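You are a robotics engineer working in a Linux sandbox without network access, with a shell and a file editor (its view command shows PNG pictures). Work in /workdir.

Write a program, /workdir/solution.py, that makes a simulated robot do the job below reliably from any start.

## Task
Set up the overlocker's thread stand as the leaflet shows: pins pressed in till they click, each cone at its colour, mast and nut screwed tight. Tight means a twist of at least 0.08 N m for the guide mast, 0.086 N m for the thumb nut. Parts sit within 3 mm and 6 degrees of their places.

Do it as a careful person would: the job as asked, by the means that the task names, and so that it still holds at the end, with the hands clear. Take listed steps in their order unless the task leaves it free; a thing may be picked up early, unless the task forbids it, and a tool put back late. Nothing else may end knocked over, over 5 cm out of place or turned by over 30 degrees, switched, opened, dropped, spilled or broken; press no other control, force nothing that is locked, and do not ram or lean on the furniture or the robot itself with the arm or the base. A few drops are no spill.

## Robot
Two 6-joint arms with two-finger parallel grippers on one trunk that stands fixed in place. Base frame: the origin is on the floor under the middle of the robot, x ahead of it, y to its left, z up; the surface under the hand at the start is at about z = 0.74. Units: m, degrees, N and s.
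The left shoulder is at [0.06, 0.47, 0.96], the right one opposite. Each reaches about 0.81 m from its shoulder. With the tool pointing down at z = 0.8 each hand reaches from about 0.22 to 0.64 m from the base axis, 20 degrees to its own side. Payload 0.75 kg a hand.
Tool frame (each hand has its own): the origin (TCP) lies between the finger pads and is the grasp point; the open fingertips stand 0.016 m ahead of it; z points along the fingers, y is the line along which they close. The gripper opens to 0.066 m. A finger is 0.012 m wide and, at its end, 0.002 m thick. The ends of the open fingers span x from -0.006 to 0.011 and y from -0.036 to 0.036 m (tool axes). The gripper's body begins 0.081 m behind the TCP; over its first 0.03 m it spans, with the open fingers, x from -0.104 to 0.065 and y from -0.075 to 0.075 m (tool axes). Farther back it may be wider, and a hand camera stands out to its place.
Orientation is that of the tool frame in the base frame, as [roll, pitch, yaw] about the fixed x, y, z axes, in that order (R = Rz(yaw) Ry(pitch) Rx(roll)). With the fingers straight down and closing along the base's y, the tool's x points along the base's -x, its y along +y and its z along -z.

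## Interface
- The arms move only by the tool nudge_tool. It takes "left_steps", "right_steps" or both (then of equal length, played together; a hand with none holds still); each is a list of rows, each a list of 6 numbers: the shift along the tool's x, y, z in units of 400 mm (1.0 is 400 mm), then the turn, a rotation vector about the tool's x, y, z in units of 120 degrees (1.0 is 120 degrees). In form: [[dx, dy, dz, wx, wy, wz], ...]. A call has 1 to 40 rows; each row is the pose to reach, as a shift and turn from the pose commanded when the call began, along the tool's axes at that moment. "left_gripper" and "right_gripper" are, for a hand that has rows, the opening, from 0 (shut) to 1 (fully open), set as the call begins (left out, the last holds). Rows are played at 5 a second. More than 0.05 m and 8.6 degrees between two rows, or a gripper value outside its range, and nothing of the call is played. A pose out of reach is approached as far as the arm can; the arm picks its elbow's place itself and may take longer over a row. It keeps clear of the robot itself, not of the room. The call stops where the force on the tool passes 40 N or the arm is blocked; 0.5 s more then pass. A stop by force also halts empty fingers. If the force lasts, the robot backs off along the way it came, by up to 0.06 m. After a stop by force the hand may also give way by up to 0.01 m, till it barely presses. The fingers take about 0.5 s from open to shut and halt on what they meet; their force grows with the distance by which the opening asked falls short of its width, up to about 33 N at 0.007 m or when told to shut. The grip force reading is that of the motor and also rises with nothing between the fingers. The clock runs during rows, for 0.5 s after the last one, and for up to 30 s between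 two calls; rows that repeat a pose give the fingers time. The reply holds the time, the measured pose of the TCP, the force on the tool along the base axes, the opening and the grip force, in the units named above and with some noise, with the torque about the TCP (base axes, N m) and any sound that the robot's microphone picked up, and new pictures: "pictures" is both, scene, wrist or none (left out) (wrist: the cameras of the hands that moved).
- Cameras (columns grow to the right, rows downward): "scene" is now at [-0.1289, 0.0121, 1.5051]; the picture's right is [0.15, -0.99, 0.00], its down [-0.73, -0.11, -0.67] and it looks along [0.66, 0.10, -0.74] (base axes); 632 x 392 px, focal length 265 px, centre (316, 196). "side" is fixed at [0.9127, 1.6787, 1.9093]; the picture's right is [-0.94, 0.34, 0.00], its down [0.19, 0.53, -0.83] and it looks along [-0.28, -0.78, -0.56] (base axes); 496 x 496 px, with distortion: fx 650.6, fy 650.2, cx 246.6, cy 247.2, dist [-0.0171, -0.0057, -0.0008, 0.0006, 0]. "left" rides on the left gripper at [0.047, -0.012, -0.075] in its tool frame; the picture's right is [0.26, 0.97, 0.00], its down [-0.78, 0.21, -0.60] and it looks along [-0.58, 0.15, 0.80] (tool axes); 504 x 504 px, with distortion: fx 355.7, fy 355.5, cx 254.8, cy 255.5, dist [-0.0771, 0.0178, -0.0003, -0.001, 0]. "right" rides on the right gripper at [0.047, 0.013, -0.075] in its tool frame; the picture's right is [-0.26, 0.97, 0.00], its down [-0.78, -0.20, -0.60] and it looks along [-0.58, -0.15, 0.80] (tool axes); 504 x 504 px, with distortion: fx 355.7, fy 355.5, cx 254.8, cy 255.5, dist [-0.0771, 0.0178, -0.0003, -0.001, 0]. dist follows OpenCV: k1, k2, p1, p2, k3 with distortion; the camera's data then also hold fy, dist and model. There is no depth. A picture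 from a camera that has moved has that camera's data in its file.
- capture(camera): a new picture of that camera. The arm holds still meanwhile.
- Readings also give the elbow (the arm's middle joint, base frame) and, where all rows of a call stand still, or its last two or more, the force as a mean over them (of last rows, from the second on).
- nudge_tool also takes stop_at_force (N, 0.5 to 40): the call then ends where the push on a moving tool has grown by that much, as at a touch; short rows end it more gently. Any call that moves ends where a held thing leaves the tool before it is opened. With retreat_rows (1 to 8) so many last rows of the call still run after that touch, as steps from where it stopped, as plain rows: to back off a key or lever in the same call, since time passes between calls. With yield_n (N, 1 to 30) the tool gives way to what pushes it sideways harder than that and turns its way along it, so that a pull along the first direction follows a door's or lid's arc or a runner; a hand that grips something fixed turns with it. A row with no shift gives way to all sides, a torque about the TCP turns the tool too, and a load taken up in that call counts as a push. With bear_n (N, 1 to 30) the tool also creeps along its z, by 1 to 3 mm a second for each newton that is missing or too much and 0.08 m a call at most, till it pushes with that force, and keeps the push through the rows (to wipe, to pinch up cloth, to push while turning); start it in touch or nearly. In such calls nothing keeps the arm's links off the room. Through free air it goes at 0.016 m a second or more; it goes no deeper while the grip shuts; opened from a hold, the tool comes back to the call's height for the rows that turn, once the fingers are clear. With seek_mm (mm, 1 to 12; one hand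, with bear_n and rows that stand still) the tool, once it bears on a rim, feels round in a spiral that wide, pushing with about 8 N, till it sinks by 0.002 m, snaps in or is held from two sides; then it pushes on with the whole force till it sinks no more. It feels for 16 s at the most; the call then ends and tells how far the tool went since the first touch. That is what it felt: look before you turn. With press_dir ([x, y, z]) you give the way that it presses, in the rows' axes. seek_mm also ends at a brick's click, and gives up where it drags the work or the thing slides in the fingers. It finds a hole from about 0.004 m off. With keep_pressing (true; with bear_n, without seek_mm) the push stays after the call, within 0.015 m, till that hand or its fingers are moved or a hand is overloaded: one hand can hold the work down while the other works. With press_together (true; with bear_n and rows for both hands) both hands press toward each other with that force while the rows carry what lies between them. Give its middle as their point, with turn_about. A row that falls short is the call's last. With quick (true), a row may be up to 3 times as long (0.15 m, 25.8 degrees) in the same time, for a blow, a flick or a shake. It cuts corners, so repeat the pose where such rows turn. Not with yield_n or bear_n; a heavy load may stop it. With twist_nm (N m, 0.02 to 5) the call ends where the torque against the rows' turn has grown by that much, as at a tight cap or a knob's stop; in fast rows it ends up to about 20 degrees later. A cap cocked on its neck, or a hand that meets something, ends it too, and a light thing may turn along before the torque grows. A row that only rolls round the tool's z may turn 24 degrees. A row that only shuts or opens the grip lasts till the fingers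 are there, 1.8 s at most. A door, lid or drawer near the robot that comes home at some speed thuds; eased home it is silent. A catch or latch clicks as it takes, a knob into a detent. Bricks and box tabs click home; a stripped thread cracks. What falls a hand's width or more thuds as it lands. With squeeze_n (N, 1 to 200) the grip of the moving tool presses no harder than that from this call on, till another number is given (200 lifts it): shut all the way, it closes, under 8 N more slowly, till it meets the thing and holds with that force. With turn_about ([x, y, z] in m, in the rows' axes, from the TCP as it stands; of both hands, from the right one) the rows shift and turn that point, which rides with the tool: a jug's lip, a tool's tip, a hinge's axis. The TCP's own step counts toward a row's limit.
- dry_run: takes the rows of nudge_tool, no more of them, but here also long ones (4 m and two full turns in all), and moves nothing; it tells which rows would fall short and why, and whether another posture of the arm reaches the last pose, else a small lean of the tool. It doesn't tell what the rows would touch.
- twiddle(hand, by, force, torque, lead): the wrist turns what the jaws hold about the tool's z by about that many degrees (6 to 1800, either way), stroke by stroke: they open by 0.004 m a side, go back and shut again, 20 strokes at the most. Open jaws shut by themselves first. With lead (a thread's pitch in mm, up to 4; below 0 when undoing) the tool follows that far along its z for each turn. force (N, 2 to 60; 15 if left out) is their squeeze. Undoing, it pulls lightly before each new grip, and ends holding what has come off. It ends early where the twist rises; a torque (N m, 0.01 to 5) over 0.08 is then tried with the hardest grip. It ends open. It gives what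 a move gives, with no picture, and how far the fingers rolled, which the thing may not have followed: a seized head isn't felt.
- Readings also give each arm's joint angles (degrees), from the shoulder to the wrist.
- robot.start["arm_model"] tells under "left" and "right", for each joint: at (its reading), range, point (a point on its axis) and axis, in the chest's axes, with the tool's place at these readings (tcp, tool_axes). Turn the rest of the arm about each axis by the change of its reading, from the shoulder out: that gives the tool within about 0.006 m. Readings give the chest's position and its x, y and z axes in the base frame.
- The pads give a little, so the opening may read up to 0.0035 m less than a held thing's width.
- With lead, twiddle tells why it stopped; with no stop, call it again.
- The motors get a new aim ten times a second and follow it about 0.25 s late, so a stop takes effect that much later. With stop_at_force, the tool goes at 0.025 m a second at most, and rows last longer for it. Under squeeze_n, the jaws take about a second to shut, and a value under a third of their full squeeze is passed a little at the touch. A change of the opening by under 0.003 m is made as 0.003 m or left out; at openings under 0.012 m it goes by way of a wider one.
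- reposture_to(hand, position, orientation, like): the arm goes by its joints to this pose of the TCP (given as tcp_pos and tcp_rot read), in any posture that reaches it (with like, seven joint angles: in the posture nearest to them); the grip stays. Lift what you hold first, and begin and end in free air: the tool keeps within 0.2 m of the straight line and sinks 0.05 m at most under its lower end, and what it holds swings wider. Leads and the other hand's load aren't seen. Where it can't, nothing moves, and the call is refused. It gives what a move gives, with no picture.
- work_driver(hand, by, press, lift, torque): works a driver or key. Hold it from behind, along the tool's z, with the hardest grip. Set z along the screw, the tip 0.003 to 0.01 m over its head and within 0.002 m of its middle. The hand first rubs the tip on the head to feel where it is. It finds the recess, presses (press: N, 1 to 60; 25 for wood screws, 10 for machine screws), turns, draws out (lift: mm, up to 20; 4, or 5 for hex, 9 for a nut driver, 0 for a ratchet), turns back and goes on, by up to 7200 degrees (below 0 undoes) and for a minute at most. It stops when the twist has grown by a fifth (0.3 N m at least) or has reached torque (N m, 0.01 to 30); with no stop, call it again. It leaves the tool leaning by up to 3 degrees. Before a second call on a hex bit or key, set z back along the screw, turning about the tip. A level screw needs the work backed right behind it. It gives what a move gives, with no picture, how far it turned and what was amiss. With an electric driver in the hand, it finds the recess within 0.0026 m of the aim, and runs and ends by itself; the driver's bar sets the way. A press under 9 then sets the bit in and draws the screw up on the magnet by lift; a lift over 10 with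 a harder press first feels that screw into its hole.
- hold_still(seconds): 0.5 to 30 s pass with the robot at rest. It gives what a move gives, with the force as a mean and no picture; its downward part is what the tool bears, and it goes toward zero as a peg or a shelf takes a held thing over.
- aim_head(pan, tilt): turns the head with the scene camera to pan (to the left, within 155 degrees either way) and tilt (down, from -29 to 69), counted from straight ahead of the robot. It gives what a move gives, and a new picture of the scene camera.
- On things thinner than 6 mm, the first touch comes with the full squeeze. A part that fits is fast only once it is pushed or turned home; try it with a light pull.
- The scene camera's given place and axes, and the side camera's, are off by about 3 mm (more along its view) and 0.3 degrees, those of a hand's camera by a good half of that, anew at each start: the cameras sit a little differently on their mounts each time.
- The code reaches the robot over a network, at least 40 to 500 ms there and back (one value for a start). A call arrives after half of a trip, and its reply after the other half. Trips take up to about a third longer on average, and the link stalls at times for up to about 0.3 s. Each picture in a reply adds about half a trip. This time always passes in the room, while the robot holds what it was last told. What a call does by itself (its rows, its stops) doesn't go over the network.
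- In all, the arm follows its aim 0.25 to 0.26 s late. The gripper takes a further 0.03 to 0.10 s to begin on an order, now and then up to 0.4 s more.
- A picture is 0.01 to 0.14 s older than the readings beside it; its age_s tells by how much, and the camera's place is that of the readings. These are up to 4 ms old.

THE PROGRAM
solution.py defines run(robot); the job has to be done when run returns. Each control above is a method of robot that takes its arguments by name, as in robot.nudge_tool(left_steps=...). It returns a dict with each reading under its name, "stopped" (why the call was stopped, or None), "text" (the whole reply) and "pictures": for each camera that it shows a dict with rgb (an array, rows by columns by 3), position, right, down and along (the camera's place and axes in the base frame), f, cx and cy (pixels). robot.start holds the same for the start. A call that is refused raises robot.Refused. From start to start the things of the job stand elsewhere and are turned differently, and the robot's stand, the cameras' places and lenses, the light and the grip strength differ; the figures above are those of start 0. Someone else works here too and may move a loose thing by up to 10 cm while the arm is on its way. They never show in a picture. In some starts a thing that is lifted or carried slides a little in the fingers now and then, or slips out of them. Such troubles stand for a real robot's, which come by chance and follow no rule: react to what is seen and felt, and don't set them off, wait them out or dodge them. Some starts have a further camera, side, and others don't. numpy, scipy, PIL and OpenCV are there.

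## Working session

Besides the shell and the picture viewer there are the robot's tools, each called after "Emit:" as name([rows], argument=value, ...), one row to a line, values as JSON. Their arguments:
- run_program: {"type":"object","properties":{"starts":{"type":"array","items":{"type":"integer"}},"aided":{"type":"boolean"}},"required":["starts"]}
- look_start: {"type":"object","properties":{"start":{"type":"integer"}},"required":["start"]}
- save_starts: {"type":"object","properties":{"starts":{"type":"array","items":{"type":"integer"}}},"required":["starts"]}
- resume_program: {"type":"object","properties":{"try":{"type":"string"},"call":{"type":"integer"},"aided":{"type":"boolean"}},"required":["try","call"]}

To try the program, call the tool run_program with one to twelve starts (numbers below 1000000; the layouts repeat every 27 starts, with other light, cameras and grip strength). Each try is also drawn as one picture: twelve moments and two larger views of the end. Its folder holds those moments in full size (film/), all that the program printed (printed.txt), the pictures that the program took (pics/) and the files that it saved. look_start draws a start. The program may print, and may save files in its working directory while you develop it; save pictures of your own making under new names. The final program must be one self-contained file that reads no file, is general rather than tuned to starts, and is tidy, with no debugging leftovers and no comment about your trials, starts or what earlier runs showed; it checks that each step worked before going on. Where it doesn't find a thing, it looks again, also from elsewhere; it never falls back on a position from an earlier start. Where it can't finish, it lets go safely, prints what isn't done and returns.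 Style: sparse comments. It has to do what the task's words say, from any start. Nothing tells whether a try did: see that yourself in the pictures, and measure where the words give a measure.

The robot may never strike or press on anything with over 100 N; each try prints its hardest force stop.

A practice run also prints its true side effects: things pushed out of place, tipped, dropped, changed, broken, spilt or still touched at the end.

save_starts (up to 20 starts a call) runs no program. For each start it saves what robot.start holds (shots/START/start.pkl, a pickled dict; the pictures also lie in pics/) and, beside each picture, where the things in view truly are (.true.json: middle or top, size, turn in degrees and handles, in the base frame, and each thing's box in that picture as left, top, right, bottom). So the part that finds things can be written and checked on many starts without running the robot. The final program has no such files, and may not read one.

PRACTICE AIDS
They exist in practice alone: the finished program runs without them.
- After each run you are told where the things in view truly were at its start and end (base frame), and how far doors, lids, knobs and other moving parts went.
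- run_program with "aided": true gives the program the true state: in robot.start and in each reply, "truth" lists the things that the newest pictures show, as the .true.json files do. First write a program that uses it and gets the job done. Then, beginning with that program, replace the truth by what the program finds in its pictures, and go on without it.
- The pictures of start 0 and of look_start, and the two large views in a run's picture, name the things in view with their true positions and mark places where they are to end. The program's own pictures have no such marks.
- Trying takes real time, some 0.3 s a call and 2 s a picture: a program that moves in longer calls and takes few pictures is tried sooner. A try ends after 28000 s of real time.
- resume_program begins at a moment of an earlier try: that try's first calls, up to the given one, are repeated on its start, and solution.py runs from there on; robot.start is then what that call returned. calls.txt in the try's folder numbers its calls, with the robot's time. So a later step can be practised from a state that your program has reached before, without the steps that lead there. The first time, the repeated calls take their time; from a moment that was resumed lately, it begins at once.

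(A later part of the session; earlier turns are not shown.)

```bash
cd /workdir; cat src/i_handle.py
```

```text
# ---------------------------------------------------------------- picking and placing


class Handler(Room):
    """Picks parts up and sets them down."""

    def choose(self, part, target, arms=None):
        """The cheapest way to take a part to a target pose: cost, arm and grip."""
        how, best = HANDLING[part.kind], (np.inf, None, None)
        pose = part.pose.moved(UP * 0.004 * part.lying)
        for arm in arms or self.arms:
            here, there = self.space(arm, touch=[part], alone=True), self.space(arm, without=[part], alone=True)
            for cost, grip in sorted(grips(part), key=first):
                if cost < best[0]:
                    extra, tool = best_turn(here, part.kind, grip, pose, how.lift)
                    if target and cost + extra < best[0]:
                        extra += best_turn(there, part.kind, grip, target, how.drop + 0.02)[0]
                    if cost + extra < best[0]:
                        best = cost + extra, arm, pose.inv() @ tool
        return best

    def post(self, arm, points, other=None, opening=OPEN, without=(), pitch=45 * RAD, distance=0.19):
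        """Takes a hand to where its camera sees the points well. Returns whether there is such a place."""
        screens = np.vstack([self.balls(*without), self.other_balls(arm)])
        pose = self.space(arm).viewpoint(points, distance, opening, screens, other, pitch)
        if pose:
            self.move(arm, pose, opening)
        return bool(pose)

    def post_watcher(self, arm, point, across):
        """Lets the other hand watch a point that the arm works at, across the line from an eye. Returns that hand, or None."""
        near = [p for p in self.parts if p is arm.held or p.kind == "guide" or norm((p.pose.p - point)[:2]) < 0.012]
        points, watcher = point + np.outer([-0.005, 0.005, 0.015], UP), self.other(arm)
        return watcher if self.post(watcher, points, across, OPEN, [self.base, *near], 30 * RAD) else None

    def grasp(self, arm, part, grip, squeeze):
        """Looks at a part from near by, and shuts the fingers on it."""
        how, views = HANDLING[part.kind], []
        ready = grip.moved(-grip.axis * APPROACH)
        self.go_home(self.other(arm))
        if part.kind in (*RODS, "guide") or part.fallen:
            points = part.pose(np.linspace(grip(PAD), grip(PAD) - UP * min(0.04, how.height), 3))
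            if self.post(arm, points, (part.pose @ ready)(arm.mount.p), OPEN, [part], 35 * RAD):
                views.append(self.look(arm))
        self.move(arm, part.pose @ ready, how.opening)
        views.append(self.look(arm))
        fit = locate(part, views, 0.01)
        note("pick", part, arm.name, "tilt", round(np.arccos(-grip.axis[2] * 0.99999) / RAD), fit and (fit.count, round(fit.share, 2), part.pose.to(fit.pose)[:3] * 1e3, against(self, part, fit.pose)), part.colour and share_of(views, part.colour, part.pose(np.outer([0.02, 0.035, 0.05], UP))))  #D
        keep(self, "pick", part, views, fit)  #D
        if not fit or fit.share < 0.45 or not part.has_colour(views):
            raise Trouble(f"the {part} is not where it was")
        part.pose = fit.pose
        tool = part.pose @ grip
        if part.lying:
            tool.p[2] += max(TABLE + 0.001 - tool(FINGER)[:, 2].min(), 0)
        self.close_in(arm, tool)
        self.grip(arm, 0, 15 if squeeze < 8 else 7, squeeze_n=squeeze)
        note("  gripped", arm.opening, self.reply[arm.name + "_grasp_force"], (arm.pose()(PAD) - tool(PAD)) * 1e3)  #D
        if abs(arm.opening + 0.001 - part.width(grip(PAD)[2])) > 0.004:
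            self.release(arm, how.opening)
            raise Trouble(f"the {part} is not in the fingers")
        arm.held, arm.hold = part, arm.pose().inv() @ part.pose
        arm.hold.p[1] -= arm.hold(grip(PAD))[1]

    def pick(self, arm, part, grip):
        how = HANDLING[part.kind]
        self.grasp(arm, part, grip, how.squeeze)
        self.line(arm, arm.pose().moved((part.pose.axis if part.kind in RODS and not part.fallen else UP) * how.lift), 0.008)

    def stand_up(self, mast):
        """Takes the lying mast near its top, so loosely that it swings upright as it is lifted, and stands it on the table."""
        options, heading = [], np.arctan2(mast.pose.axis[1], mast.pose.axis[0])
        for arm in self.arms:
            space = self.space(arm, touch=[mast], alone=True)
            for neck, way, tilt, cant, share in product((0.145, 0.18), (0, np.pi), range(-56, 57, 8), range(-30, 31, 10), (0, 0.5, 1)):
                point, R = mast.pose(UP * neck) - UP * 0.001, tool_axes(heading + way, tilt * RAD)
                tool = Pose(point, turn(mast.pose.axis * cant * RAD) @ R) @ Pose(-PAD)
                top = Pose(point + share * (mast.pose.p - point) + UP * (neck + 0.02), R) @ Pose(-PAD)
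                cost = space.cost([tool, tool @ Pose(-UP * APPROACH), top], 0.036) + 3 * (R[:, 0] @ mast.pose.axis > 0) + 30 * neck
                options.append((cost + (tilt / 30) ** 2 + (cant / 15) ** 2 + abs(share - 0.5), arm, neck, tool, top))
        cost, arm, neck, tool, top = min(options, key=first)
        note("stand up", mast, round(cost, 1), arm.name, round(np.arccos(-tool.axis[2] * 0.99999) / RAD), round(np.arcsin(tool.R[2, 1]) / RAD))  #D
        if cost == np.inf:
            raise Trouble("the fallen mast can't be taken up")
        self.grasp(arm, mast, mast.pose.inv() @ tool, 4)
        if self.line(arm, top, 0.005):
            self.line(arm, top, 0.005)
        self.grip(arm, 0, 7, squeeze_n=200)
        mast.pose = Pose(arm.pose()(PAD) - UP * neck)
        arm.hold = arm.pose().inv() @ mast.pose
        watcher = self.other(arm)
        posted = self.post(watcher, mast.pose(np.outer([0, 0.04, 0.09], UP)), arm.camera().p, OPEN, [mast], 25 * RAD, 0.25)
        if self.measure_hold(arm, self.look_both(arm, watcher if posted else None)).share < 0.4:
            raise Trouble("the mast is not to be seen in the fingers")
        self.put_away(arm)

    def close_in(self, arm, tool, point=PAD):
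        for back in (0.022, 0.009):
            self.line(arm, tool.moved(-tool.axis * back), 0.008)
        if self.creep(arm, point, tool(point), tool.axis) < -0.004:
            self.line(arm, tool.moved(-tool.axis * APPROACH))
            raise Trouble("something is in the fingers' way")

    def release(self, arm, opening):
        arm.held = None
        self.grip(arm, opening, 3)
        tool = arm.pose()
        self.line(arm, tool.moved(-tool.axis * APPROACH))

    def glance(self, eye, arm, kind):
        """A hand's view of the arm's work, shifted so that it sees the seat for a kind of part in its known place."""
        view = self.look(eye)
        if eye is not arm:
            side = np.sign(arm.pose().inv()(eye.camera().p)[1])
            view = view.without(arm.pose()((FINGER[:12] + [0, arm.opening / 2, 0]) * [1, side, 1]), 0.001)
        model = {"guide": mast_model, "nut": stud_model}.get(kind)
        pose = self.base.pose @ Pose(STUD) if model else self.base.pose
        clear = view.without(arm.held.balls()[:, :3], 0.004) if arm.held and kind != "guide" else view
        fit = Fit(model or self.unhidden(self.base), [clear], pose, np.r_[[0.0015] * 3, [0.001] * 3], (6, 3, 2.5))
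        note("    anchor", view.arm.name, fit.count, round(fit.share, 2), (fit.pose.p - pose.p) * 1e3)  #D
        if fit.count > 12 and fit.share > 0.3:
            eye.drift = pose @ fit.pose.inv()
        if eye.drift:
            view.pose, view.anchored = eye.drift @ view.pose, True
        return view

    def peek(self, arm):
        """The hand steps aside to see past the part that it holds. Returns the views that it gets."""
        tool, space, load = arm.pose(), self.space(arm), arm.held.balls(arm.hold)
        sides = [tool.moved(tool.R @ [-0.012, y, 0] * [1, 1, 0] + UP * 0.005) for y in (-0.045, 0.045)]
        cost, side = min([(space.cost([side], arm.opening) + max(0.01 - space.gap(arm.solve(side), arm.opening, load), 0) * 1e3, side)
                          for side in sides if arm.solve(side) is not None], key=first, default=(np.inf, None))
        note("  peek", round(cost, 1))  #D
        if cost > 20:
            return []
        self.line(arm, side)
        view = self.glance(arm, arm, arm.held.kind).without(arm.held.balls()[:, :3], 0.005)
        self.line(arm, tool)
        return [view]

    def look_both(self, arm, watcher, kind=None):
        return [self.glance(eye, arm, kind) for eye in (arm, watcher) if eye]

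    def measure_hold(self, arm, views):
        """Finds how the held part lies in the fingers: it may have slid, or swung about their closing line."""
        part, tool = arm.held, arm.pose()
        pivot = tool.R[:, 1]
        about, step = swing(part.pose, tool(PAD), pivot), 0.001 / max(HANDLING[part.kind].height, 0.04)
        changes = lattice((about, 8 * step, step), (slide(unit(cross(pivot, UP))), 0.003, 0.001), (Z, 0.008, 0.002), (slide(pivot), 0.002, 0.001))

        def fitted(guess):
            return Fit(part.model, views, search(part.model, views, guess, changes)[0], np.r_[[0.003] * 3, [0.05] * 3], (4, 3, 2.5))

        fit = fitted(part.pose)
        if fit.share < 0.5:
            note("  held?", fit.count, round(fit.share, 2))  #D
            guesses = [Pose(tool(PAD), turn(pivot * a)) @ Pose(-tool(PAD)) @ part.pose for a in np.arange(-96, 97, 4) * RAD]
            found = [search(part.model, views, guess, lattice((swing(guess, tool(PAD), pivot), 2 * RAD, step), (slide(guess.axis), 0.024, 0.003),
                                                              (slide(cross(pivot, guess.axis)), 0.004, 0.002))) for guess in guesses]
            wide = fitted(max(found, key=lambda f: f[1])[0])
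            fit = wide if wide.share > max(0.45, 1.3 * fit.share) and wide.count > fit.count else fit
        note("  held", fit.count, round(fit.share, 2), part.pose.to(fit.pose)[:3] * 1e3, part.pose.to(fit.pose)[3:] / RAD, against(self, part, fit.pose))  #D
        keep(self, "held", part, views, fit)  #D
        if fit.share > 0.35:
            part.pose, arm.hold = fit.pose, tool.inv() @ fit.pose
        return fit

    def measure_lean(self, arm, pin, views):
        """A pin has some play in its hole."""
        views = [view.without(arm.held.balls()[:, :3], 0.005) for view in views] + self.peek(arm)
        model, leans = pin.above(0.016), lattice((ROLL, 0.05, 0.008), (PITCH, 0.05, 0.008))
        upright = Pose(pin.pose.p, self.base.pose.R)
        fit = Fit(model, views, search(model, views, upright, leans)[0], np.r_[[0.0003] * 3, [0.03] * 3], (3, 2.5))
        note("  lean", fit.count, round(fit.share, 2), fit.doubt[3:5] / RAD, upright.to(fit.pose)[3:5] / RAD, against(self, pin, fit.pose))  #D
        keep(self, "lean", pin, views, fit)  #D
        if fit.count <= 12:
            raise Trouble("the pin is not to be seen")
        return fit.pose

    def bring(self, arm, target, height):
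        """Carries the held part to a height over the target, and returns the target turned to suit the hand."""
        kind = arm.held.kind
        cost, tool = best_turn(self.space(arm, alone=True), kind, arm.hold.inv(), target, height)
        if cost == np.inf:
            raise Trouble(f"the {arm.held} can't be brought to its place")
        self.move(arm, tool.moved(UP * height))
        return tool @ arm.hold

    def thread(self, arm, seat, pin=None):
        """Lowers the held part into or over its place, far enough to be guided by it.

        Returns the seat's pose and the hand that has watched."""
        part, kind, how = arm.held, arm.held.kind, HANDLING[arm.held.kind]
        target = self.bring(arm, self.base.pose @ seat, how.drop + 0.022)
        entry, tries = target.moved(UP * how.drop), 0
        watcher = self.post_watcher(arm, entry.p, arm.camera().p)

        def over(height):
            self.line(arm, entry.moved(UP * height) @ arm.hold.inv(), 0.008)

        for _ in range(8):
            views = self.look_both(arm, watcher, kind)
            if watcher and not any(view.anchored for view in views):
                raise Trouble(f"the place of the {part} is not where it was")
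            self.measure_hold(arm, views)
            if part.pose.lean > 15 * RAD:
                raise Trouble(f"the {part} has swung in the fingers")
            if part.pose.lean > 4 * RAD:
                over(0.022)
                continue
            if pin:
                entry.p = self.measure_lean(arm, pin, views)(UP * 0.09)
            elif kind == "guide" and not views[0].anchored:
                self.peek(arm)
            over(0.01)
            views = self.look_both(arm, watcher, kind)
            blind = kind == "mast" or kind == "pin" and not shown(views[0], part.pose.p)
            if watcher and (blind or tries) and self.post_watcher(arm, entry.p, views[1].pose.p):
                views.append(self.glance(watcher, arm, kind))
                if blind and level(views[1].pose.p - entry.p) @ level(views[2].pose.p - entry.p) < 0.8:
                    del views[0]
            self.measure_hold(arm, views)
            if part.pose.lean < 2.5 * RAD:
                if self.enter(arm, watcher, entry.p + rz(2.4 * tries) @ [0.0013 * (tries > 1), 0, 0]):
                    return target, watcher
                tries += 1
            self.line(arm, arm.pose().moved(UP * (entry.p[2] + 0.022 - part.pose.p[2])), 0.008)
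        raise Trouble(f"the {part} won't go into its place")

    def enter(self, arm, watcher, entry):
        """Feels whether the held part's foot gets past the entry, then looks that it has not just given way in the fingers."""
        part = arm.held
        depth = self.creep(arm, arm.hold.p, entry, -UP, 0.004)
        note("  try", (part.pose.p - entry) * 1e3, arm.force)  #D
        if not 0.0027 < depth < 0.009:
            return False
        if part.kind in ("pin", "cone"):
            return True
        self.shift(arm, UP * (depth - min(HANDLING[part.kind].drop - 0.005, 0.009)), 3)
        self.measure_hold(arm, self.look_both(arm, watcher, part.kind))
        note("  in", (part.pose.p - entry) * 1e3, arm.force)  #D
        return entry[2] - part.pose.p[2] > 0.0035

    def lower(self, arm, target):
        """Lowers the held part to the target."""
        self.line(arm, arm.pose().moved(target.p + UP * 0.009 - arm.held.pose.p), 0.006, learn=False)
        self.creep(arm, arm.hold.p, target.p + UP * 0.001, -UP)
        note("  down", (arm.held.pose.p - target.p) * 1e3, arm.force)  #D

    def plan_aside(self, part, target, keep_off=False):
        """The best free spot on the table from which a part can be taken to the target: cost, arm, grip and spot."""
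        home, best = part.pose, (np.inf, None, None, None)
        for yaw in target.yaw + np.array([0, -0.8, 0.8]) if part.kind == "guide" else [home.yaw]:
            points, room = self.spots(part, yaw, keep_off)
            rough = (np.maximum(0.04 - room, 0) / 0.012) ** 2
            for place in home.p, target.p:
                shoulder = min((arm.shoulder for arm in self.arms), key=lambda shoulder: norm(shoulder - place))
                rough += (np.maximum(abs(norm((points - shoulder)[:, :2]) - 0.44) - 0.1, 0) / 0.06) ** 2
            for _ in range(20):
                if rough.min(initial=np.inf) < best[0]:
                    k = np.argmin(rough)
                    spot = Pose(points[k], rz(yaw))
                    cost, arm, grip = self.choose(part, spot)
                    part.pose = spot
                    cost += 0.5 * rough[k] + self.choose(part, target)[0]
                    part.pose, best = home, min(best, (cost, arm, grip, spot), key=first)
                    rough[norm(points - spot.p) < 0.04] = np.inf
        return best

    def set_aside(self, part, cost, arm, grip, spot):
        note("aside", part, round(cost, 1), arm and arm.name, spot and spot.p)  #D
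        if cost == np.inf:
            raise Trouble(f"there is no free spot for the {part}")
        self.pick(arm, part, grip)
        self.put_down(arm, spot)

    def put_down(self, arm, spot):
        part = arm.held
        spot = self.bring(arm, spot, 0.025)
        watcher = self.post_watcher(arm, spot.p + UP * 0.02, arm.camera().p) if part.kind in RODS else None
        for height in (0.016, 0.008) if watcher else (0.008,):
            self.measure_hold(arm, self.look_both(arm, watcher) if watcher else [self.look(arm)])
            self.line(arm, spot.moved(UP * height) @ arm.hold.inv(), 0.008)
        self.creep(arm, arm.hold.p, spot.p + UP * 0.001, -UP)
        self.release(arm, HANDLING[part.kind].opening)
        part.pose = flat(*part.pose.p[:2], part.pose.yaw)

    def put_away(self, arm):
        """Stands the held part on the nearest spot that is free and handy."""
        part, options = arm.held, []
        space, (points, room) = self.space(arm, alone=True), self.spots(part, part.pose.yaw)
        rough = 10 * norm(points - part.pose.p) + (np.maximum(0.05 - room, 0) / 0.015) ** 2
        if part.kind in RODS:
            rough += 30 * np.maximum(norm(points - self.other(arm).shoulder) - 0.85, 0)
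        for k in np.argsort(rough)[:400:8]:
            spot = Pose(points[k], rz(part.pose.yaw))
            options.append((rough[k] + best_turn(space, part.kind, arm.hold.inv(), spot, 0.025)[0], spot))
        cost, spot = min(options, key=first, default=(np.inf, None))
        note("put away", part, round(cost, 1), spot and spot.p)  #D
        if cost == np.inf:
            raise Trouble(f"there is no free spot for the {part}")
        self.go_home(self.other(arm))
        self.put_down(arm, spot)

    def drag(self, goal):
        """Pulls the base by its stud toward a point, if possible along the line on which the fingers close."""
        start, best = self.base.pose(STUD + UP * 0.008), (np.inf, None, None, None)
        shift = (goal - start) * [1, 1, 0]
        for arm in self.arms:
            space = self.space(arm, touch=[self.base], alone=True)
            for share, skew, tilt in product((1, 0.6, 0.3), range(-90, 91, 15), range(-30, 51, 5)):
                tool = Pose(start, tool_axes(arm.heading(start) + skew * RAD, tilt * RAD)) @ Pose(-PAD)
                cost = pull_cost(arm, start, shift * share) + (tilt / 35) ** 2 - 3 * (tool.R[:, 1] @ unit(shift)) ** 2 + 15 - 12 * share
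                if cost < best[0]:
                    poses = [tool.moved(-tool.axis * APPROACH)] + [tool.moved(shift * share * k) for k in np.linspace(0, 1.05, 5)]
                    best = min(best, (cost + space.cost(poses, 0.03), arm, tool, shift * share), key=first)
        cost, arm, tool, shift = best
        note("drag", round(cost, 1), arm and arm.name, shift, tool and round(np.arccos(-tool.axis[2] * 0.9999) / RAD))  #D
        if cost == np.inf:
            raise Trouble("the base's stud is out of reach")
        self.go_home(self.other(arm))
        self.move(arm, tool.moved(-tool.axis * APPROACH), 0.03)
        if not self.base_in_place(self.look(arm)):
            raise Trouble("the base is not where it was")
        self.close_in(arm, tool)
        self.grip(arm, 0, 6, squeeze_n=200)
        tool = arm.pose()
        self.haul(arm, shift)
        self.set_base(dragged(self.base.pose, (arm.pose().p - tool.p) * [1, 1, 0])[-1])
        self.relax(arm)
        self.release(arm, 0.03)

    def haul(self, arm, shift):
        """Draws the hand in steadily, with the soft waist led ahead as far as keeps the hand on its line."""
        tool, way, q = arm.pose(), unit(shift), arm.q
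        across, n = cross(way, UP), int(norm(shift) / 0.009) + 1
        lead = -4.2 * RAD * arm.side * (way @ rz(arm.heading(tool.p))[:, 1])
        for shares in np.linspace(0, 1, 8 * n + 1)[1:].reshape(n, 8):
            path = [arm.solve(tool.moved((shift + 0.009 * way) * share - 0.004 * UP), q) for share in shares]
            if any(q is None for q in path) or self.play({arm: [q - arm.lag(q, 0) + lead * np.eye(6)[0] for q in path]}):
                break
            q, off = path[-1], (arm.pose().p - tool.p) @ across
            note("    haul", round((arm.pose().p - tool.p) @ way * 1e3), round(off * 1e3), round(lead / RAD, 1), arm.force, arm.opening)  #D
            if abs(off) > 0.015 or arm.opening < 0.003:
                break
            lead = np.clip(lead + 1.2 * arm.side * off, -4.6 * RAD, 4.6 * RAD)

    def relax(self, arm):
        self.play({arm: [arm.q - arm.lag(arm.q, 0)] * 2})
```

```bash
cd /workdir; cat src/j_job.py src/dev.py tools/j1.py
```

```text
# ---------------------------------------------------------------- the job

# Height of the grip, width there, opening, squeeze and twist for screwing. The mast must be the tighter one.
SCREWS = {"mast": (0.1975, 0.021, 0.036, 60, 0.15), "nut": (0.015, 0.03, 0.046, 13, 0.12)}
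# How much the guide's droop lessens while the nut comes down on it by one turn.
DROOP_PER_TURN = 2.6 * RAD
# The guide's turn against the base: what is set before the nut takes it along, and what may be left.
LEAD, ASKEW = 1.2 * RAD, 4.2 * RAD


class Job(Handler):
    checked = False

    def shift_base(self):
        """Clears the way and pulls the base to where the arms can work on it from above."""
        for _ in range(6):
            poses, in_way = self.plan_shift()
            note("shift", round(remoteness(self.base.pose, self.arms), 1), poses and round(remoteness(poses[-1], self.arms), 1), [str(p) for p in in_way], self.reply["clock"])  #D
            if not poses or remoteness(self.base.pose, self.arms) < remoteness(poses[-1], self.arms) + 1.5:
                break
            lane = np.min([off_base(pose, GRID) for pose in poses], 0) < 0.012
            for part in in_way:
                seat = SEATS[part.kind][COLOURS.index(part.colour) if part.colour else 0]
                self.set_aside(part, *self.plan_aside(part, poses[-1] @ seat, lane))
            self.drag(poses[-1](STUD))
            self.find_base()
        self.base.fast = True

    def fetch(self, kind):
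        """Picks up a part for the open seat that is hardest to serve. Returns the arm that holds it."""
        options = []
        for slot, seat in enumerate(SEATS[kind]):
            if slot not in self.seated(kind):
                parts = self.loose(kind, COLOURS[slot] if kind == "cone" else None)
                if not parts:
                    raise Trouble(f"a {kind} is not to be seen")
                options.append(min([(*self.choose(part, self.base.pose @ seat), part, slot, parts) for part in parts], key=first))
        cost, arm, grip, part, slot, parts = max(options, key=first)
        note("fetch", kind, slot, [round(float(cost), 1)], self.reply["clock"])  #D
        if cost > 5 and (kind not in RODS or cost == np.inf):
            target = self.base.pose @ SEATS[kind][slot]
            handy = min(parts, key=lambda p: self.choose(p, None)[0] + 10 * norm(p.pose.p - target.p))
            plan = self.plan_aside(handy, target)
            if plan[0] + 3 < cost:
                self.set_aside(part := handy, *plan)
                cost, arm, grip = self.choose(part, target)
                note("fetch", kind, slot, [round(float(cost), 1)], self.reply["clock"])  #D
        if cost == np.inf:
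            raise Trouble(f"no {kind} can be taken to its place")
        self.pick(arm, part, grip)
        part.slot = slot
        return arm

    def mount(self, kind):
        arm = next((arm for arm in self.arms if arm.held), None) or self.fetch(kind)
        part, slot = arm.held, arm.held.slot
        seat = SEATS[kind][slot]
        target, watcher = self.thread(arm, seat, self.seated("pin")[slot] if kind == "holder" else None)
        if kind == "pin":
            part.fast = self.press(arm, arm.hold(UP * HANDLING[kind].height), target.p, 21)
        elif kind not in SCREWS:
            self.lower(arm, target)
        self.release(arm, HANDLING[kind].opening)
        if not self.sitting(part.put(self.base, slot), self.look_both(arm, watcher, kind)):
            part.seat, part.fast = None, False
            raise Trouble(f"the {part} has not stayed in its place")
        note("  left", part, against(self, part, part.pose))  #D

    def press(self, arm, point, hole, limit):
        """Bears down harder and harder, with a point of the tool steered over the hole. Returns whether something clicked."""
        tool, snaps, lead = arm.pose(), self.snaps, np.zeros(3)
        for force in np.arange(3, 42, 2.5):
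            lead[:2] = np.clip(lead[:2] + 0.7 * (hole - arm.pose()(point))[:2], -0.012, 0.012)
            q = arm.solve(tool.moved(lead), arm.q)
            if q is None or self.play({arm: [q - arm.lag(q, arm.way) + arm.give(q, -UP * force)] * 3}):
                break
            note("  press", force, (arm.pose()(point) - np.r_[hole[:2], tool(point)[2]]) * 1e3, lead[:2] * 1e3, arm.force)  #D
            if self.snaps > snaps or tool.p[2] - arm.pose().p[2] > 0.013 or arm.force[2] > limit:
                break
        self.relax(arm)
        return self.snaps > snaps

    def tamp(self, pin):
        """Presses a pin home from above with the fingertips, when it is too tight for the pads' friction."""
        top, options = pin.pose(UP * 0.09), []
        for arm in self.arms:
            space = self.space(arm, touch=[pin], alone=True)
            for skew, tilt in product(range(-90, 91, 15), range(0, 51, 5)):
                tip = np.array([0.004 + min(tilt, 10) * 0.0003, 0, 0.0158])
                tool = Pose(top, tool_axes(arm.heading(top) + skew * RAD, tilt * RAD)) @ Pose(-tip)
                options.append((space.cost([tool, tool.moved(UP * 0.025)], 0.004) + (tilt / 15) ** 2, arm, tool, tip))
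        cost, arm, tool, tip = min(options, key=first)
        note("tamp", round(cost, 1), arm.name, round(np.arccos(-tool.axis[2] * 0.9999) / RAD))  #D
        if cost == np.inf:
            raise Trouble("the pin is out of reach")
        self.go_home(self.other(arm))
        self.move(arm, tool.moved(UP * 0.025), 0.002)
        fit = self.sitting(pin, self.look_both(arm, self.post_watcher(arm, top - UP * 0.02, arm.camera().p)))
        if not fit:
            raise Trouble("the pin is not in its hole")
        seen = fit.pose(UP * 0.09)
        seen[:2] += 0.3 * (top - seen)[:2]
        self.line(arm, tool.moved(seen - top + UP * 0.012), 0.008)
        self.creep(arm, tip, seen + UP * 0.001, -UP)
        pin.fast = self.press(arm, tip, top, 31) or abs(arm.pose()(tip)[2] - top[2]) < 0.0012
        note("  tamped", (arm.pose()(tip) - top) * 1e3, pin.fast)  #D
        self.line(arm, arm.pose().moved(UP * 0.03))
        if not pin.fast:
            raise Trouble("the pin has not clicked")

    def screw(self, part, angle):
        """Turns a part in strokes of the upright hand. It is fast once the twist has stopped two strokes running."""
        height, width, opening, squeeze, twist = SCREWS[part.kind]
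        point = part.pose.p + UP * height
        arm = min(self.arms, key=lambda a: norm((point - a.shoulder)[:2]))
        tilt = np.clip((norm((point - arm.shoulder)[:2]) - 0.495) / WRIST, 0, 8 * RAD)
        tool = Pose(point, tool_axes(arm.heading(point), tilt)) @ Pose(-PAD * [0, 1, 1])
        pivot, stops, there = PAD * [0, 1, 1], 0, True
        self.go_home(self.other(arm))
        self.move(arm, tool.moved(UP * 0.022), OPEN, [part])
        while there and stops < 2 and (abs(angle) > RAD or stops):
            swing = 24 * RAD if stops else np.clip(angle / 2, -150 * RAD, 150 * RAD)
            self.roll(arm, -swing, 24 * RAD, **{arm.name + "_gripper": opening / OPEN})
            miss = arm.pose()(pivot) - point
            if norm(miss[:2]) > 0.002 or not -0.006 < miss[2] < 0.002:
                self.close_in(arm, tool @ Pose(R=rz(-swing)), pivot)
            self.grip(arm, 0, 7, squeeze_n=squeeze if swing > 0 else 200)
            there = abs(arm.opening + 0.001 - width) < 0.004
            if there:
                stopped = self.roll(arm, swing, (4 if stops else 10) * RAD, **({"twist_nm": twist} if swing > 0 else {}))
                stops = stops + 1 if "torque grew" in self.reply["text"] else 0
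                squeeze += 5 * (stopped and not stops)
                angle = max(angle - 2 * swing, 0)
            note("  stroke", round(swing / RAD), miss * 1e3, arm.opening, self.reply[arm.name + "_moment"][2], round(-arm.side * arm.q[5] / RAD), (arm.pose()(pivot) - point) * 1e3, stops)  #D
            self.grip(arm, opening, 2)
            stops and self.look(arm) and note("    ", against(self, part, part.pose), [(t["name"][-4:], t["yaw"], t["tilt"]) for t in self.robot.truth if t["name"] in ("guide mast", "thumb nut", "thread guide")])  #D
        part.fast = stops == 2
        self.line(arm, arm.pose().moved(UP * 0.02))
        self.grip(arm, OPEN, 1)
        if not there:
            raise Trouble(f"the {part} is not on its thread")

    def tighten(self, part):
        self.screw(part, 16 * np.pi)
        if not part.fast:
            raise Trouble(f"the {part} does not get tight")

    def sight_guide(self, guide):
        """Looks how far the guide is turned against the base, and how far it droops."""
        points = guide.pose([[x, BAR, GUIDE_TOP] for x in (-0.03, 0, 0.03)])
        others = [p for p in self.parts if p.kind in ("guide", "nut", "mast")]
        for arm in sorted(self.arms, key=lambda arm: norm(arm.shoulder - guide.pose.p)):
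            self.go_home(self.other(arm))
            if self.post(arm, points, None, OPEN, others, 55 * RAD, 0.24):
                fit = self.fit_guide(guide, [self.look(arm)])
                angle = wrap(fit.pose.yaw - self.base.pose.yaw)
                note("  askew", fit.count, round(fit.share, 2), round(angle / RAD, 1), fit.doubt[3:] / RAD, against(self, guide, fit.pose))  #D
                if fit.share > 0.5:
                    return angle, fit.pose.lean
        raise Trouble("the guide is not to be seen")

    def square(self, guide, nut):
        """The nut takes the guide along as it comes down on it, so the guide is set straight just before it is clamped."""
        for _ in range(12):
            askew, droop = self.sight_guide(guide)
            if droop > 2.2 * RAD:
                self.screw(nut, 2 * np.pi * (min(droop, DROOP.lean) / DROOP_PER_TURN - 0.5))
            elif abs(askew) < ASKEW if nut.fast else abs(askew - LEAD) < 1.5 * RAD:
                guide.fast = True
                return
            elif nut.fast:
                self.screw(nut, -150 * RAD)
            else:
                self.swing_guide(guide)
        raise Trouble("the guide stays askew")

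    def swing_guide(self, guide):
        """The fingers go astride the guide's bar and lead it over the cones."""
        target, options = self.base.pose @ SEATS["guide"][0] @ Pose(R=rz(LEAD)), []
        angle = wrap(target.yaw - guide.pose.yaw)
        poses = [guide.pose.moved(0, UP * a) for a in np.linspace(0, np.clip(angle, -0.8, 0.8), 4)]
        for arm in self.arms:
            space = self.space(arm, touch=[guide], alone=True)
            for x, heading, tilt in product((-0.09, -0.06, -0.03, 0.03, 0.06, 0.09), (0, np.pi), range(-30, 56, 10)):
                grip = Pose((x, BAR, 0.004), tool_axes(heading, tilt * RAD)) @ Pose(-PAD)
                tools = [pose @ grip @ Pose(-UP * back) for pose in poses[::3] for back in (APPROACH, 0)]
                options.append((space.cost(tools, 0.036) + (tilt / 40) ** 2 + 0.06 / abs(x), arm, grip))
        cost, arm, grip = min(options, key=first)
        note("swing", round(cost, 1), arm.name, grip(PAD), round(np.arccos(-grip.axis[2] * 0.9999) / RAD))  #D
        if cost == np.inf:
            raise Trouble("the guide is out of reach")
        self.go_home(self.other(arm))
        self.move(arm, guide.pose @ grip @ Pose(-UP * APPROACH), 0.036)
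        self.close_in(arm, guide.pose @ grip)
        self.grip(arm, 0.017, 3, squeeze_n=5)
        for pose in poses[1:]:
            self.line(arm, pose @ grip, 0.004, learn=False)
        for _ in range(6):
            miss = (pose @ grip)(PAD) - arm.pose()(PAD)
            note("    lead", miss * 1e3, round(miss @ pose.R[:, 1] * 1e3, 1), arm.force, arm.opening)  #D
            if abs(miss @ pose.R[:, 1]) < 0.0007:
                break
            self.shift(arm, 0.8 * miss)
        guide.seat, guide.pose = self.base.pose.inv() @ pose, pose
        self.relax(arm)
        self.release(arm, 0.036)

    def inspect(self):
        """A last look at the whole stand. What is amiss becomes an open step again."""
        guide = self.seated("guide")[0]
        guide.fast = self.checked = abs(self.sight_guide(guide)[0]) < ASKEW
        if not guide.fast:
            raise Trouble("the guide is askew")

    def roll(self, arm, angle, step, **options):
        """Rolls the hand about its own axis to an angle of the last joint."""
        by = angle + arm.side * arm.q[5]
        n = int(abs(by) / step) + 1
        return self.send({arm: [arm.aim @ Pose(R=rz(by * min(k / n, 1))) for k in range(1, n + 2)]}, **options)

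    def next_step(self):
        """What is to be done next, as words and as a call; None when all is done."""
        if self.clear is None:
            return "find the parts", self.first_look
        for mast in self.loose("mast"):
            if mast.lying and len(self.free_arms()) == 2:
                return "stand the mast up", partial(self.stand_up, mast)
        if not self.base.fast:
            return "bring the base into reach", self.shift_base
        for kind, seats in SEATS.items():
            seated = self.seated(kind)
            for part in seated.values():
                if kind == "pin" and not part.fast:
                    return f"press pin {len(seated)} home", partial(self.tamp, part)
            if len(seated) < len(seats):
                return f"put {kind} {len(seated) + 1} of {len(seats)} in its place", partial(self.mount, kind)
            if kind == "nut" and not self.seated("guide")[0].fast:
                return "set the guide straight", partial(self.square, self.seated("guide")[0], seated[0])
            if kind in SCREWS and not seated[0].fast:
                return f"screw the {kind} tight", partial(self.tighten, seated[0])
        return None if self.checked else ("check the stand", self.inspect)

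    def recover(self):
        """Gets the hands free and finds everything anew."""
        for arm in self.arms:
            if arm.held and (arm.held.kind not in RODS or arm.held.fallen):
                self.put_away(arm)
        if self.clear is not None:
            self.look_round()

    def leave(self):
        """Sets down what is still held, and takes the hands away."""
        for action in [partial(self.put_away, arm) for arm in self.arms if arm.held] + [self.rise] * 2:
            try:
                action()
            except (Trouble, self.robot.Refused) as trouble:
                print(f"On leaving: {trouble}.")


def run(robot):
    job, failures, upset = Job(robot), Counter(), False
    while step := job.next_step():
        words, action = step
        try:
            (job.recover if upset else action)()
            upset = False
        except (Trouble, robot.Refused) as trouble:
            print(f"Trying to {words}: {trouble}.")
            for arm in job.arms:
                arm.failed.append(arm.pose())
            upset = True
            failures[words] += 1
            if failures[words] > 7:
                print(f"Not done: {words}, and all that follows.")
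                break
    job.leave()
import pickle, os, time, traceback
np.set_printoptions(suppress=True, linewidth=200, precision=2)
class Rec:
    def __init__(s, robot):
        s._r = robot; s.start = robot.start; s.Refused = robot.Refused; s.n = 0; s.truth = []; s.tbase = None
    def __getattr__(s, name):
        f = getattr(s._r, name)
        def g(**kw):
            r = f(**kw); s.n += 1
            if r.get('truth') and r.get('pictures'):
                s.truth = r['truth']
                for t in r['truth']:
                    if t['name'] == 'stand base': s.tbase = t
            if heard(r): say('    HEARD', s.n, heard(r))
            return r
        return g
_out = open('out.txt', 'w')
def say(*a): print(*a, file=_out, flush=True)
note = say
def truth_of(reply, name): return [t for t in reply['truth'] if t['name'] == name]
import sys, types
def _register():
    m = sys.modules.get('sol') or types.ModuleType('sol'); sys.modules['sol'] = m
    for k, v in list(globals().items()):
        if isinstance(v, (type, types.FunctionType)) and v.__module__ in (__name__, 'sol'):
            v.__module__ = 'sol'; setattr(m, k, v)
def dump(obj, name):
    _register(); pickle.dump(obj, open(name, 'wb'))
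def load(name):
    _register(); return pickle.load(open(name, 'rb'))
View.__getstate__ = lambda s: dict(s.__dict__, maps={})
Hands.__getstate__ = lambda s: dict(s.__dict__, robot=None)
def tr(robot, *names):
    out = {}
    for cam in ('scene', 'side'):
        try: r = robot.capture(camera=cam)
        except Exception: continue
        for t in r['truth']:
            if not names or t['name'] in names: out[(t['name'], tuple(t['centre']))] = (t['name'], t['centre'], t['yaw'], t['tilt'])
        if len(names) == 1 and out: break
    return list(out.values())
def brief(r, n):
    return f"t={r['clock']} F={r[n+'_contact_force']} M={r[n+'_moment']} op={r[n+'_opening']} gf={r[n+'_grasp_force']} stop={r['stopped']} " + ' | '.join(l for l in r['text'].split('\n') if not l.startswith(('left_', 'right_', 'clock', 'chest', 'head')))
def run(robot):
    robot = Rec(robot)
    try: main(robot)
    except Exception: say(traceback.format_exc()); print('EXC')
NAME = {'pin': 'spool pin', 'mast': 'guide mast', 'holder': 'cone holder', 'cone': 'overlock cone', 'nut': 'thumb nut', 'guide': 'thread guide', 'base': 'stand base'}
def heard(r):
    return ' | '.join(l for l in r['text'].split('\n') if l and 'joints allow' not in l and 'stops so far' not in l and not l.startswith(('left_', 'right_', 'left : [', 'right : [', 'clock', 'chest', 'head', 'taken', 'pictures')))
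def against(job, part, pose):
    """truth minus mine: centre xy, foot z, true tilt"""
    rb = job.robot
    if not rb.tbase: return ''
    G = job.base.pose @ flat(*rb.tbase['centre'][:2], rb.tbase['yaw'] * RAD).inv()
    c = pose([0, -0.027, 0.006]) if part.kind == 'guide' else pose(UP * PROFILES[part.kind][-1][0] / 2)
    T = [t for t in rb.truth if t['name'] == NAME[part.kind]]
    if not T: return 'T:none'
    t = min(T, key=lambda t: norm(G(t['centre']) - c))
    d = (G(t['centre']) - c) * 1e3
    return 'T:%.1f,%.1f,z%.1f,tilt%s/%.1f' % (d[0], d[1], d[2], t['tilt'], pose.lean / RAD) + (' yaw%.0f' % (wrap((t['yaw'] - rb.tbase['yaw']) * RAD) / RAD) if part.kind == 'guide' else '')
_kept = [0]
def keep(job, tag, part, views, fit):
    _kept[0] += 1
    dump((tag, copy(part), views, fit), 'k%03d.pkl' % _kept[0]); say('    kept', _kept[0])
def checkpoint(job, name):
    job.calls = job.robot.n
    open('ck_%s.txt' % name, 'w').write(str(job.reply['clock'])); dump(job, 'ck_%s.pkl' % name); say('CHECKPOINT', name, job.robot.n, job.reply['clock'])
def restore(robot, path):
    job = load('/workdir/runs/' + path); job.robot = robot; robot.n = job.calls
    return job
Hands.__getstate__ = lambda s: dict(s.__dict__, robot=None, reply={k: v for k, v in s.reply.items() if k != 'pictures'})
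Arm.drift = None
Arm.failed = ()
Part.fast = Part.snug = False
Hands.snaps = 0
def resume(robot):
    import glob
    for f in sorted(glob.glob('/workdir/runs/*/ck_*.pkl'), reverse=True):
        t = f[:-4] + '.txt'
        if os.path.exists(t) and not -0.2 < robot.start['clock'] - float(open(t).read()) < 1.6: continue
        J = load(f)
        if -0.2 < robot.start['clock'] - J.reply['clock'] < 1.6 and norm(np.array(J.reply['left_tcp_pos']) - robot.start.get('left_tcp_pos', J.reply['left_tcp_pos'])) < 0.002:
            for p in J.seated('guide').values():
                if not J.seated('nut'): p.seat = SEATS['guide'][0] @ DROOP
            for a in J.arms: a.failed = list(a.failed)
            if not hasattr(J, 'rack'): J.rack = np.array([p.pose.p for p in load(os.path.dirname(f) + '/ck_look.pkl').parts if p.kind in RODS])
            J.set_base(J.base.pose); say('RESUMED', f); J.robot = robot; robot.n = J.calls
            return J
    raise RuntimeError('no checkpoint at %s' % robot.start['clock'])
def judge(J):
    rb = J.robot; T = {}
    for cam in ('left', 'right', 'scene', 'side'):
        try: r = rb.capture(camera=cam)
        except Exception: continue
        for t in r.get('truth', []): T[(t['name'], tuple(t['centre']))] = t
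    b = rb.tbase
    if not b: return
    B = flat(*b['centre'][:2], b['yaw'] * RAD).inv(); out = []
    for t in sorted(T.values(), key=lambda t: t['name']):
        if t['name'] == 'stand base': continue
        kind = [k for k, v in NAME.items() if v == t['name']]
        if not kind: continue
        kind = kind[0]; c = B(t['centre']); mid = [0, -0.027, 0.006] if kind == 'guide' else UP * PROFILES[kind][-1][0] / 2
        d = min((c - s(mid) for s in SEATS[kind]), key=norm) * 1e3
        out.append('%s%.0f,%.0f,%.0f/%d' % (kind[0], *d, t['tilt']) + ('y%.0f' % (wrap((t['yaw'] - b['yaw']) * RAD) / RAD) if kind == 'guide' else ''))
    say('JUDGE', ' '.join(out))
def loop(J, upset=False, limit=4, until=None):
    failures = Counter()
    while step := J.next_step():
        try:
            if upset: say('RECOVER'); J.recover(); upset = False; checkpoint(J, 'rec%d' % J.robot.n); continue
            if until and until(step[0]): return
            say('STEP', step[0]); step[1](); w = step[0].split()
            checkpoint(J, 'look' if w[0] == 'find' else 'shift' if w[0] == 'bring' else w[2] + 'T' if w[0] == 'screw' else 'tamp' + w[2] if w[0] == 'press' else w[0] if w[0] in ('set', 'check') else 'up%d' % J.robot.n if w[0] == 'stand' else w[1] + w[2])
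        except (Trouble, J.robot.Refused) as t:
            say('TROUBLE', step[0], ':', t, '@', '/'.join(f.name for f in traceback.extract_tb(t.__traceback__)[1:]), J.robot.n); upset = True; failures[step[0]] += 1
            for arm in J.arms: arm.failed.append(arm.pose())
            if failures[step[0]] > limit: say('GIVEUP'); break
    else: say('DONE', J.reply['clock'])
def main(robot):
    J = Job(robot) if not robot.start['clock'] > 1 else resume(robot)
    loop(J); judge(J); J.leave()
```

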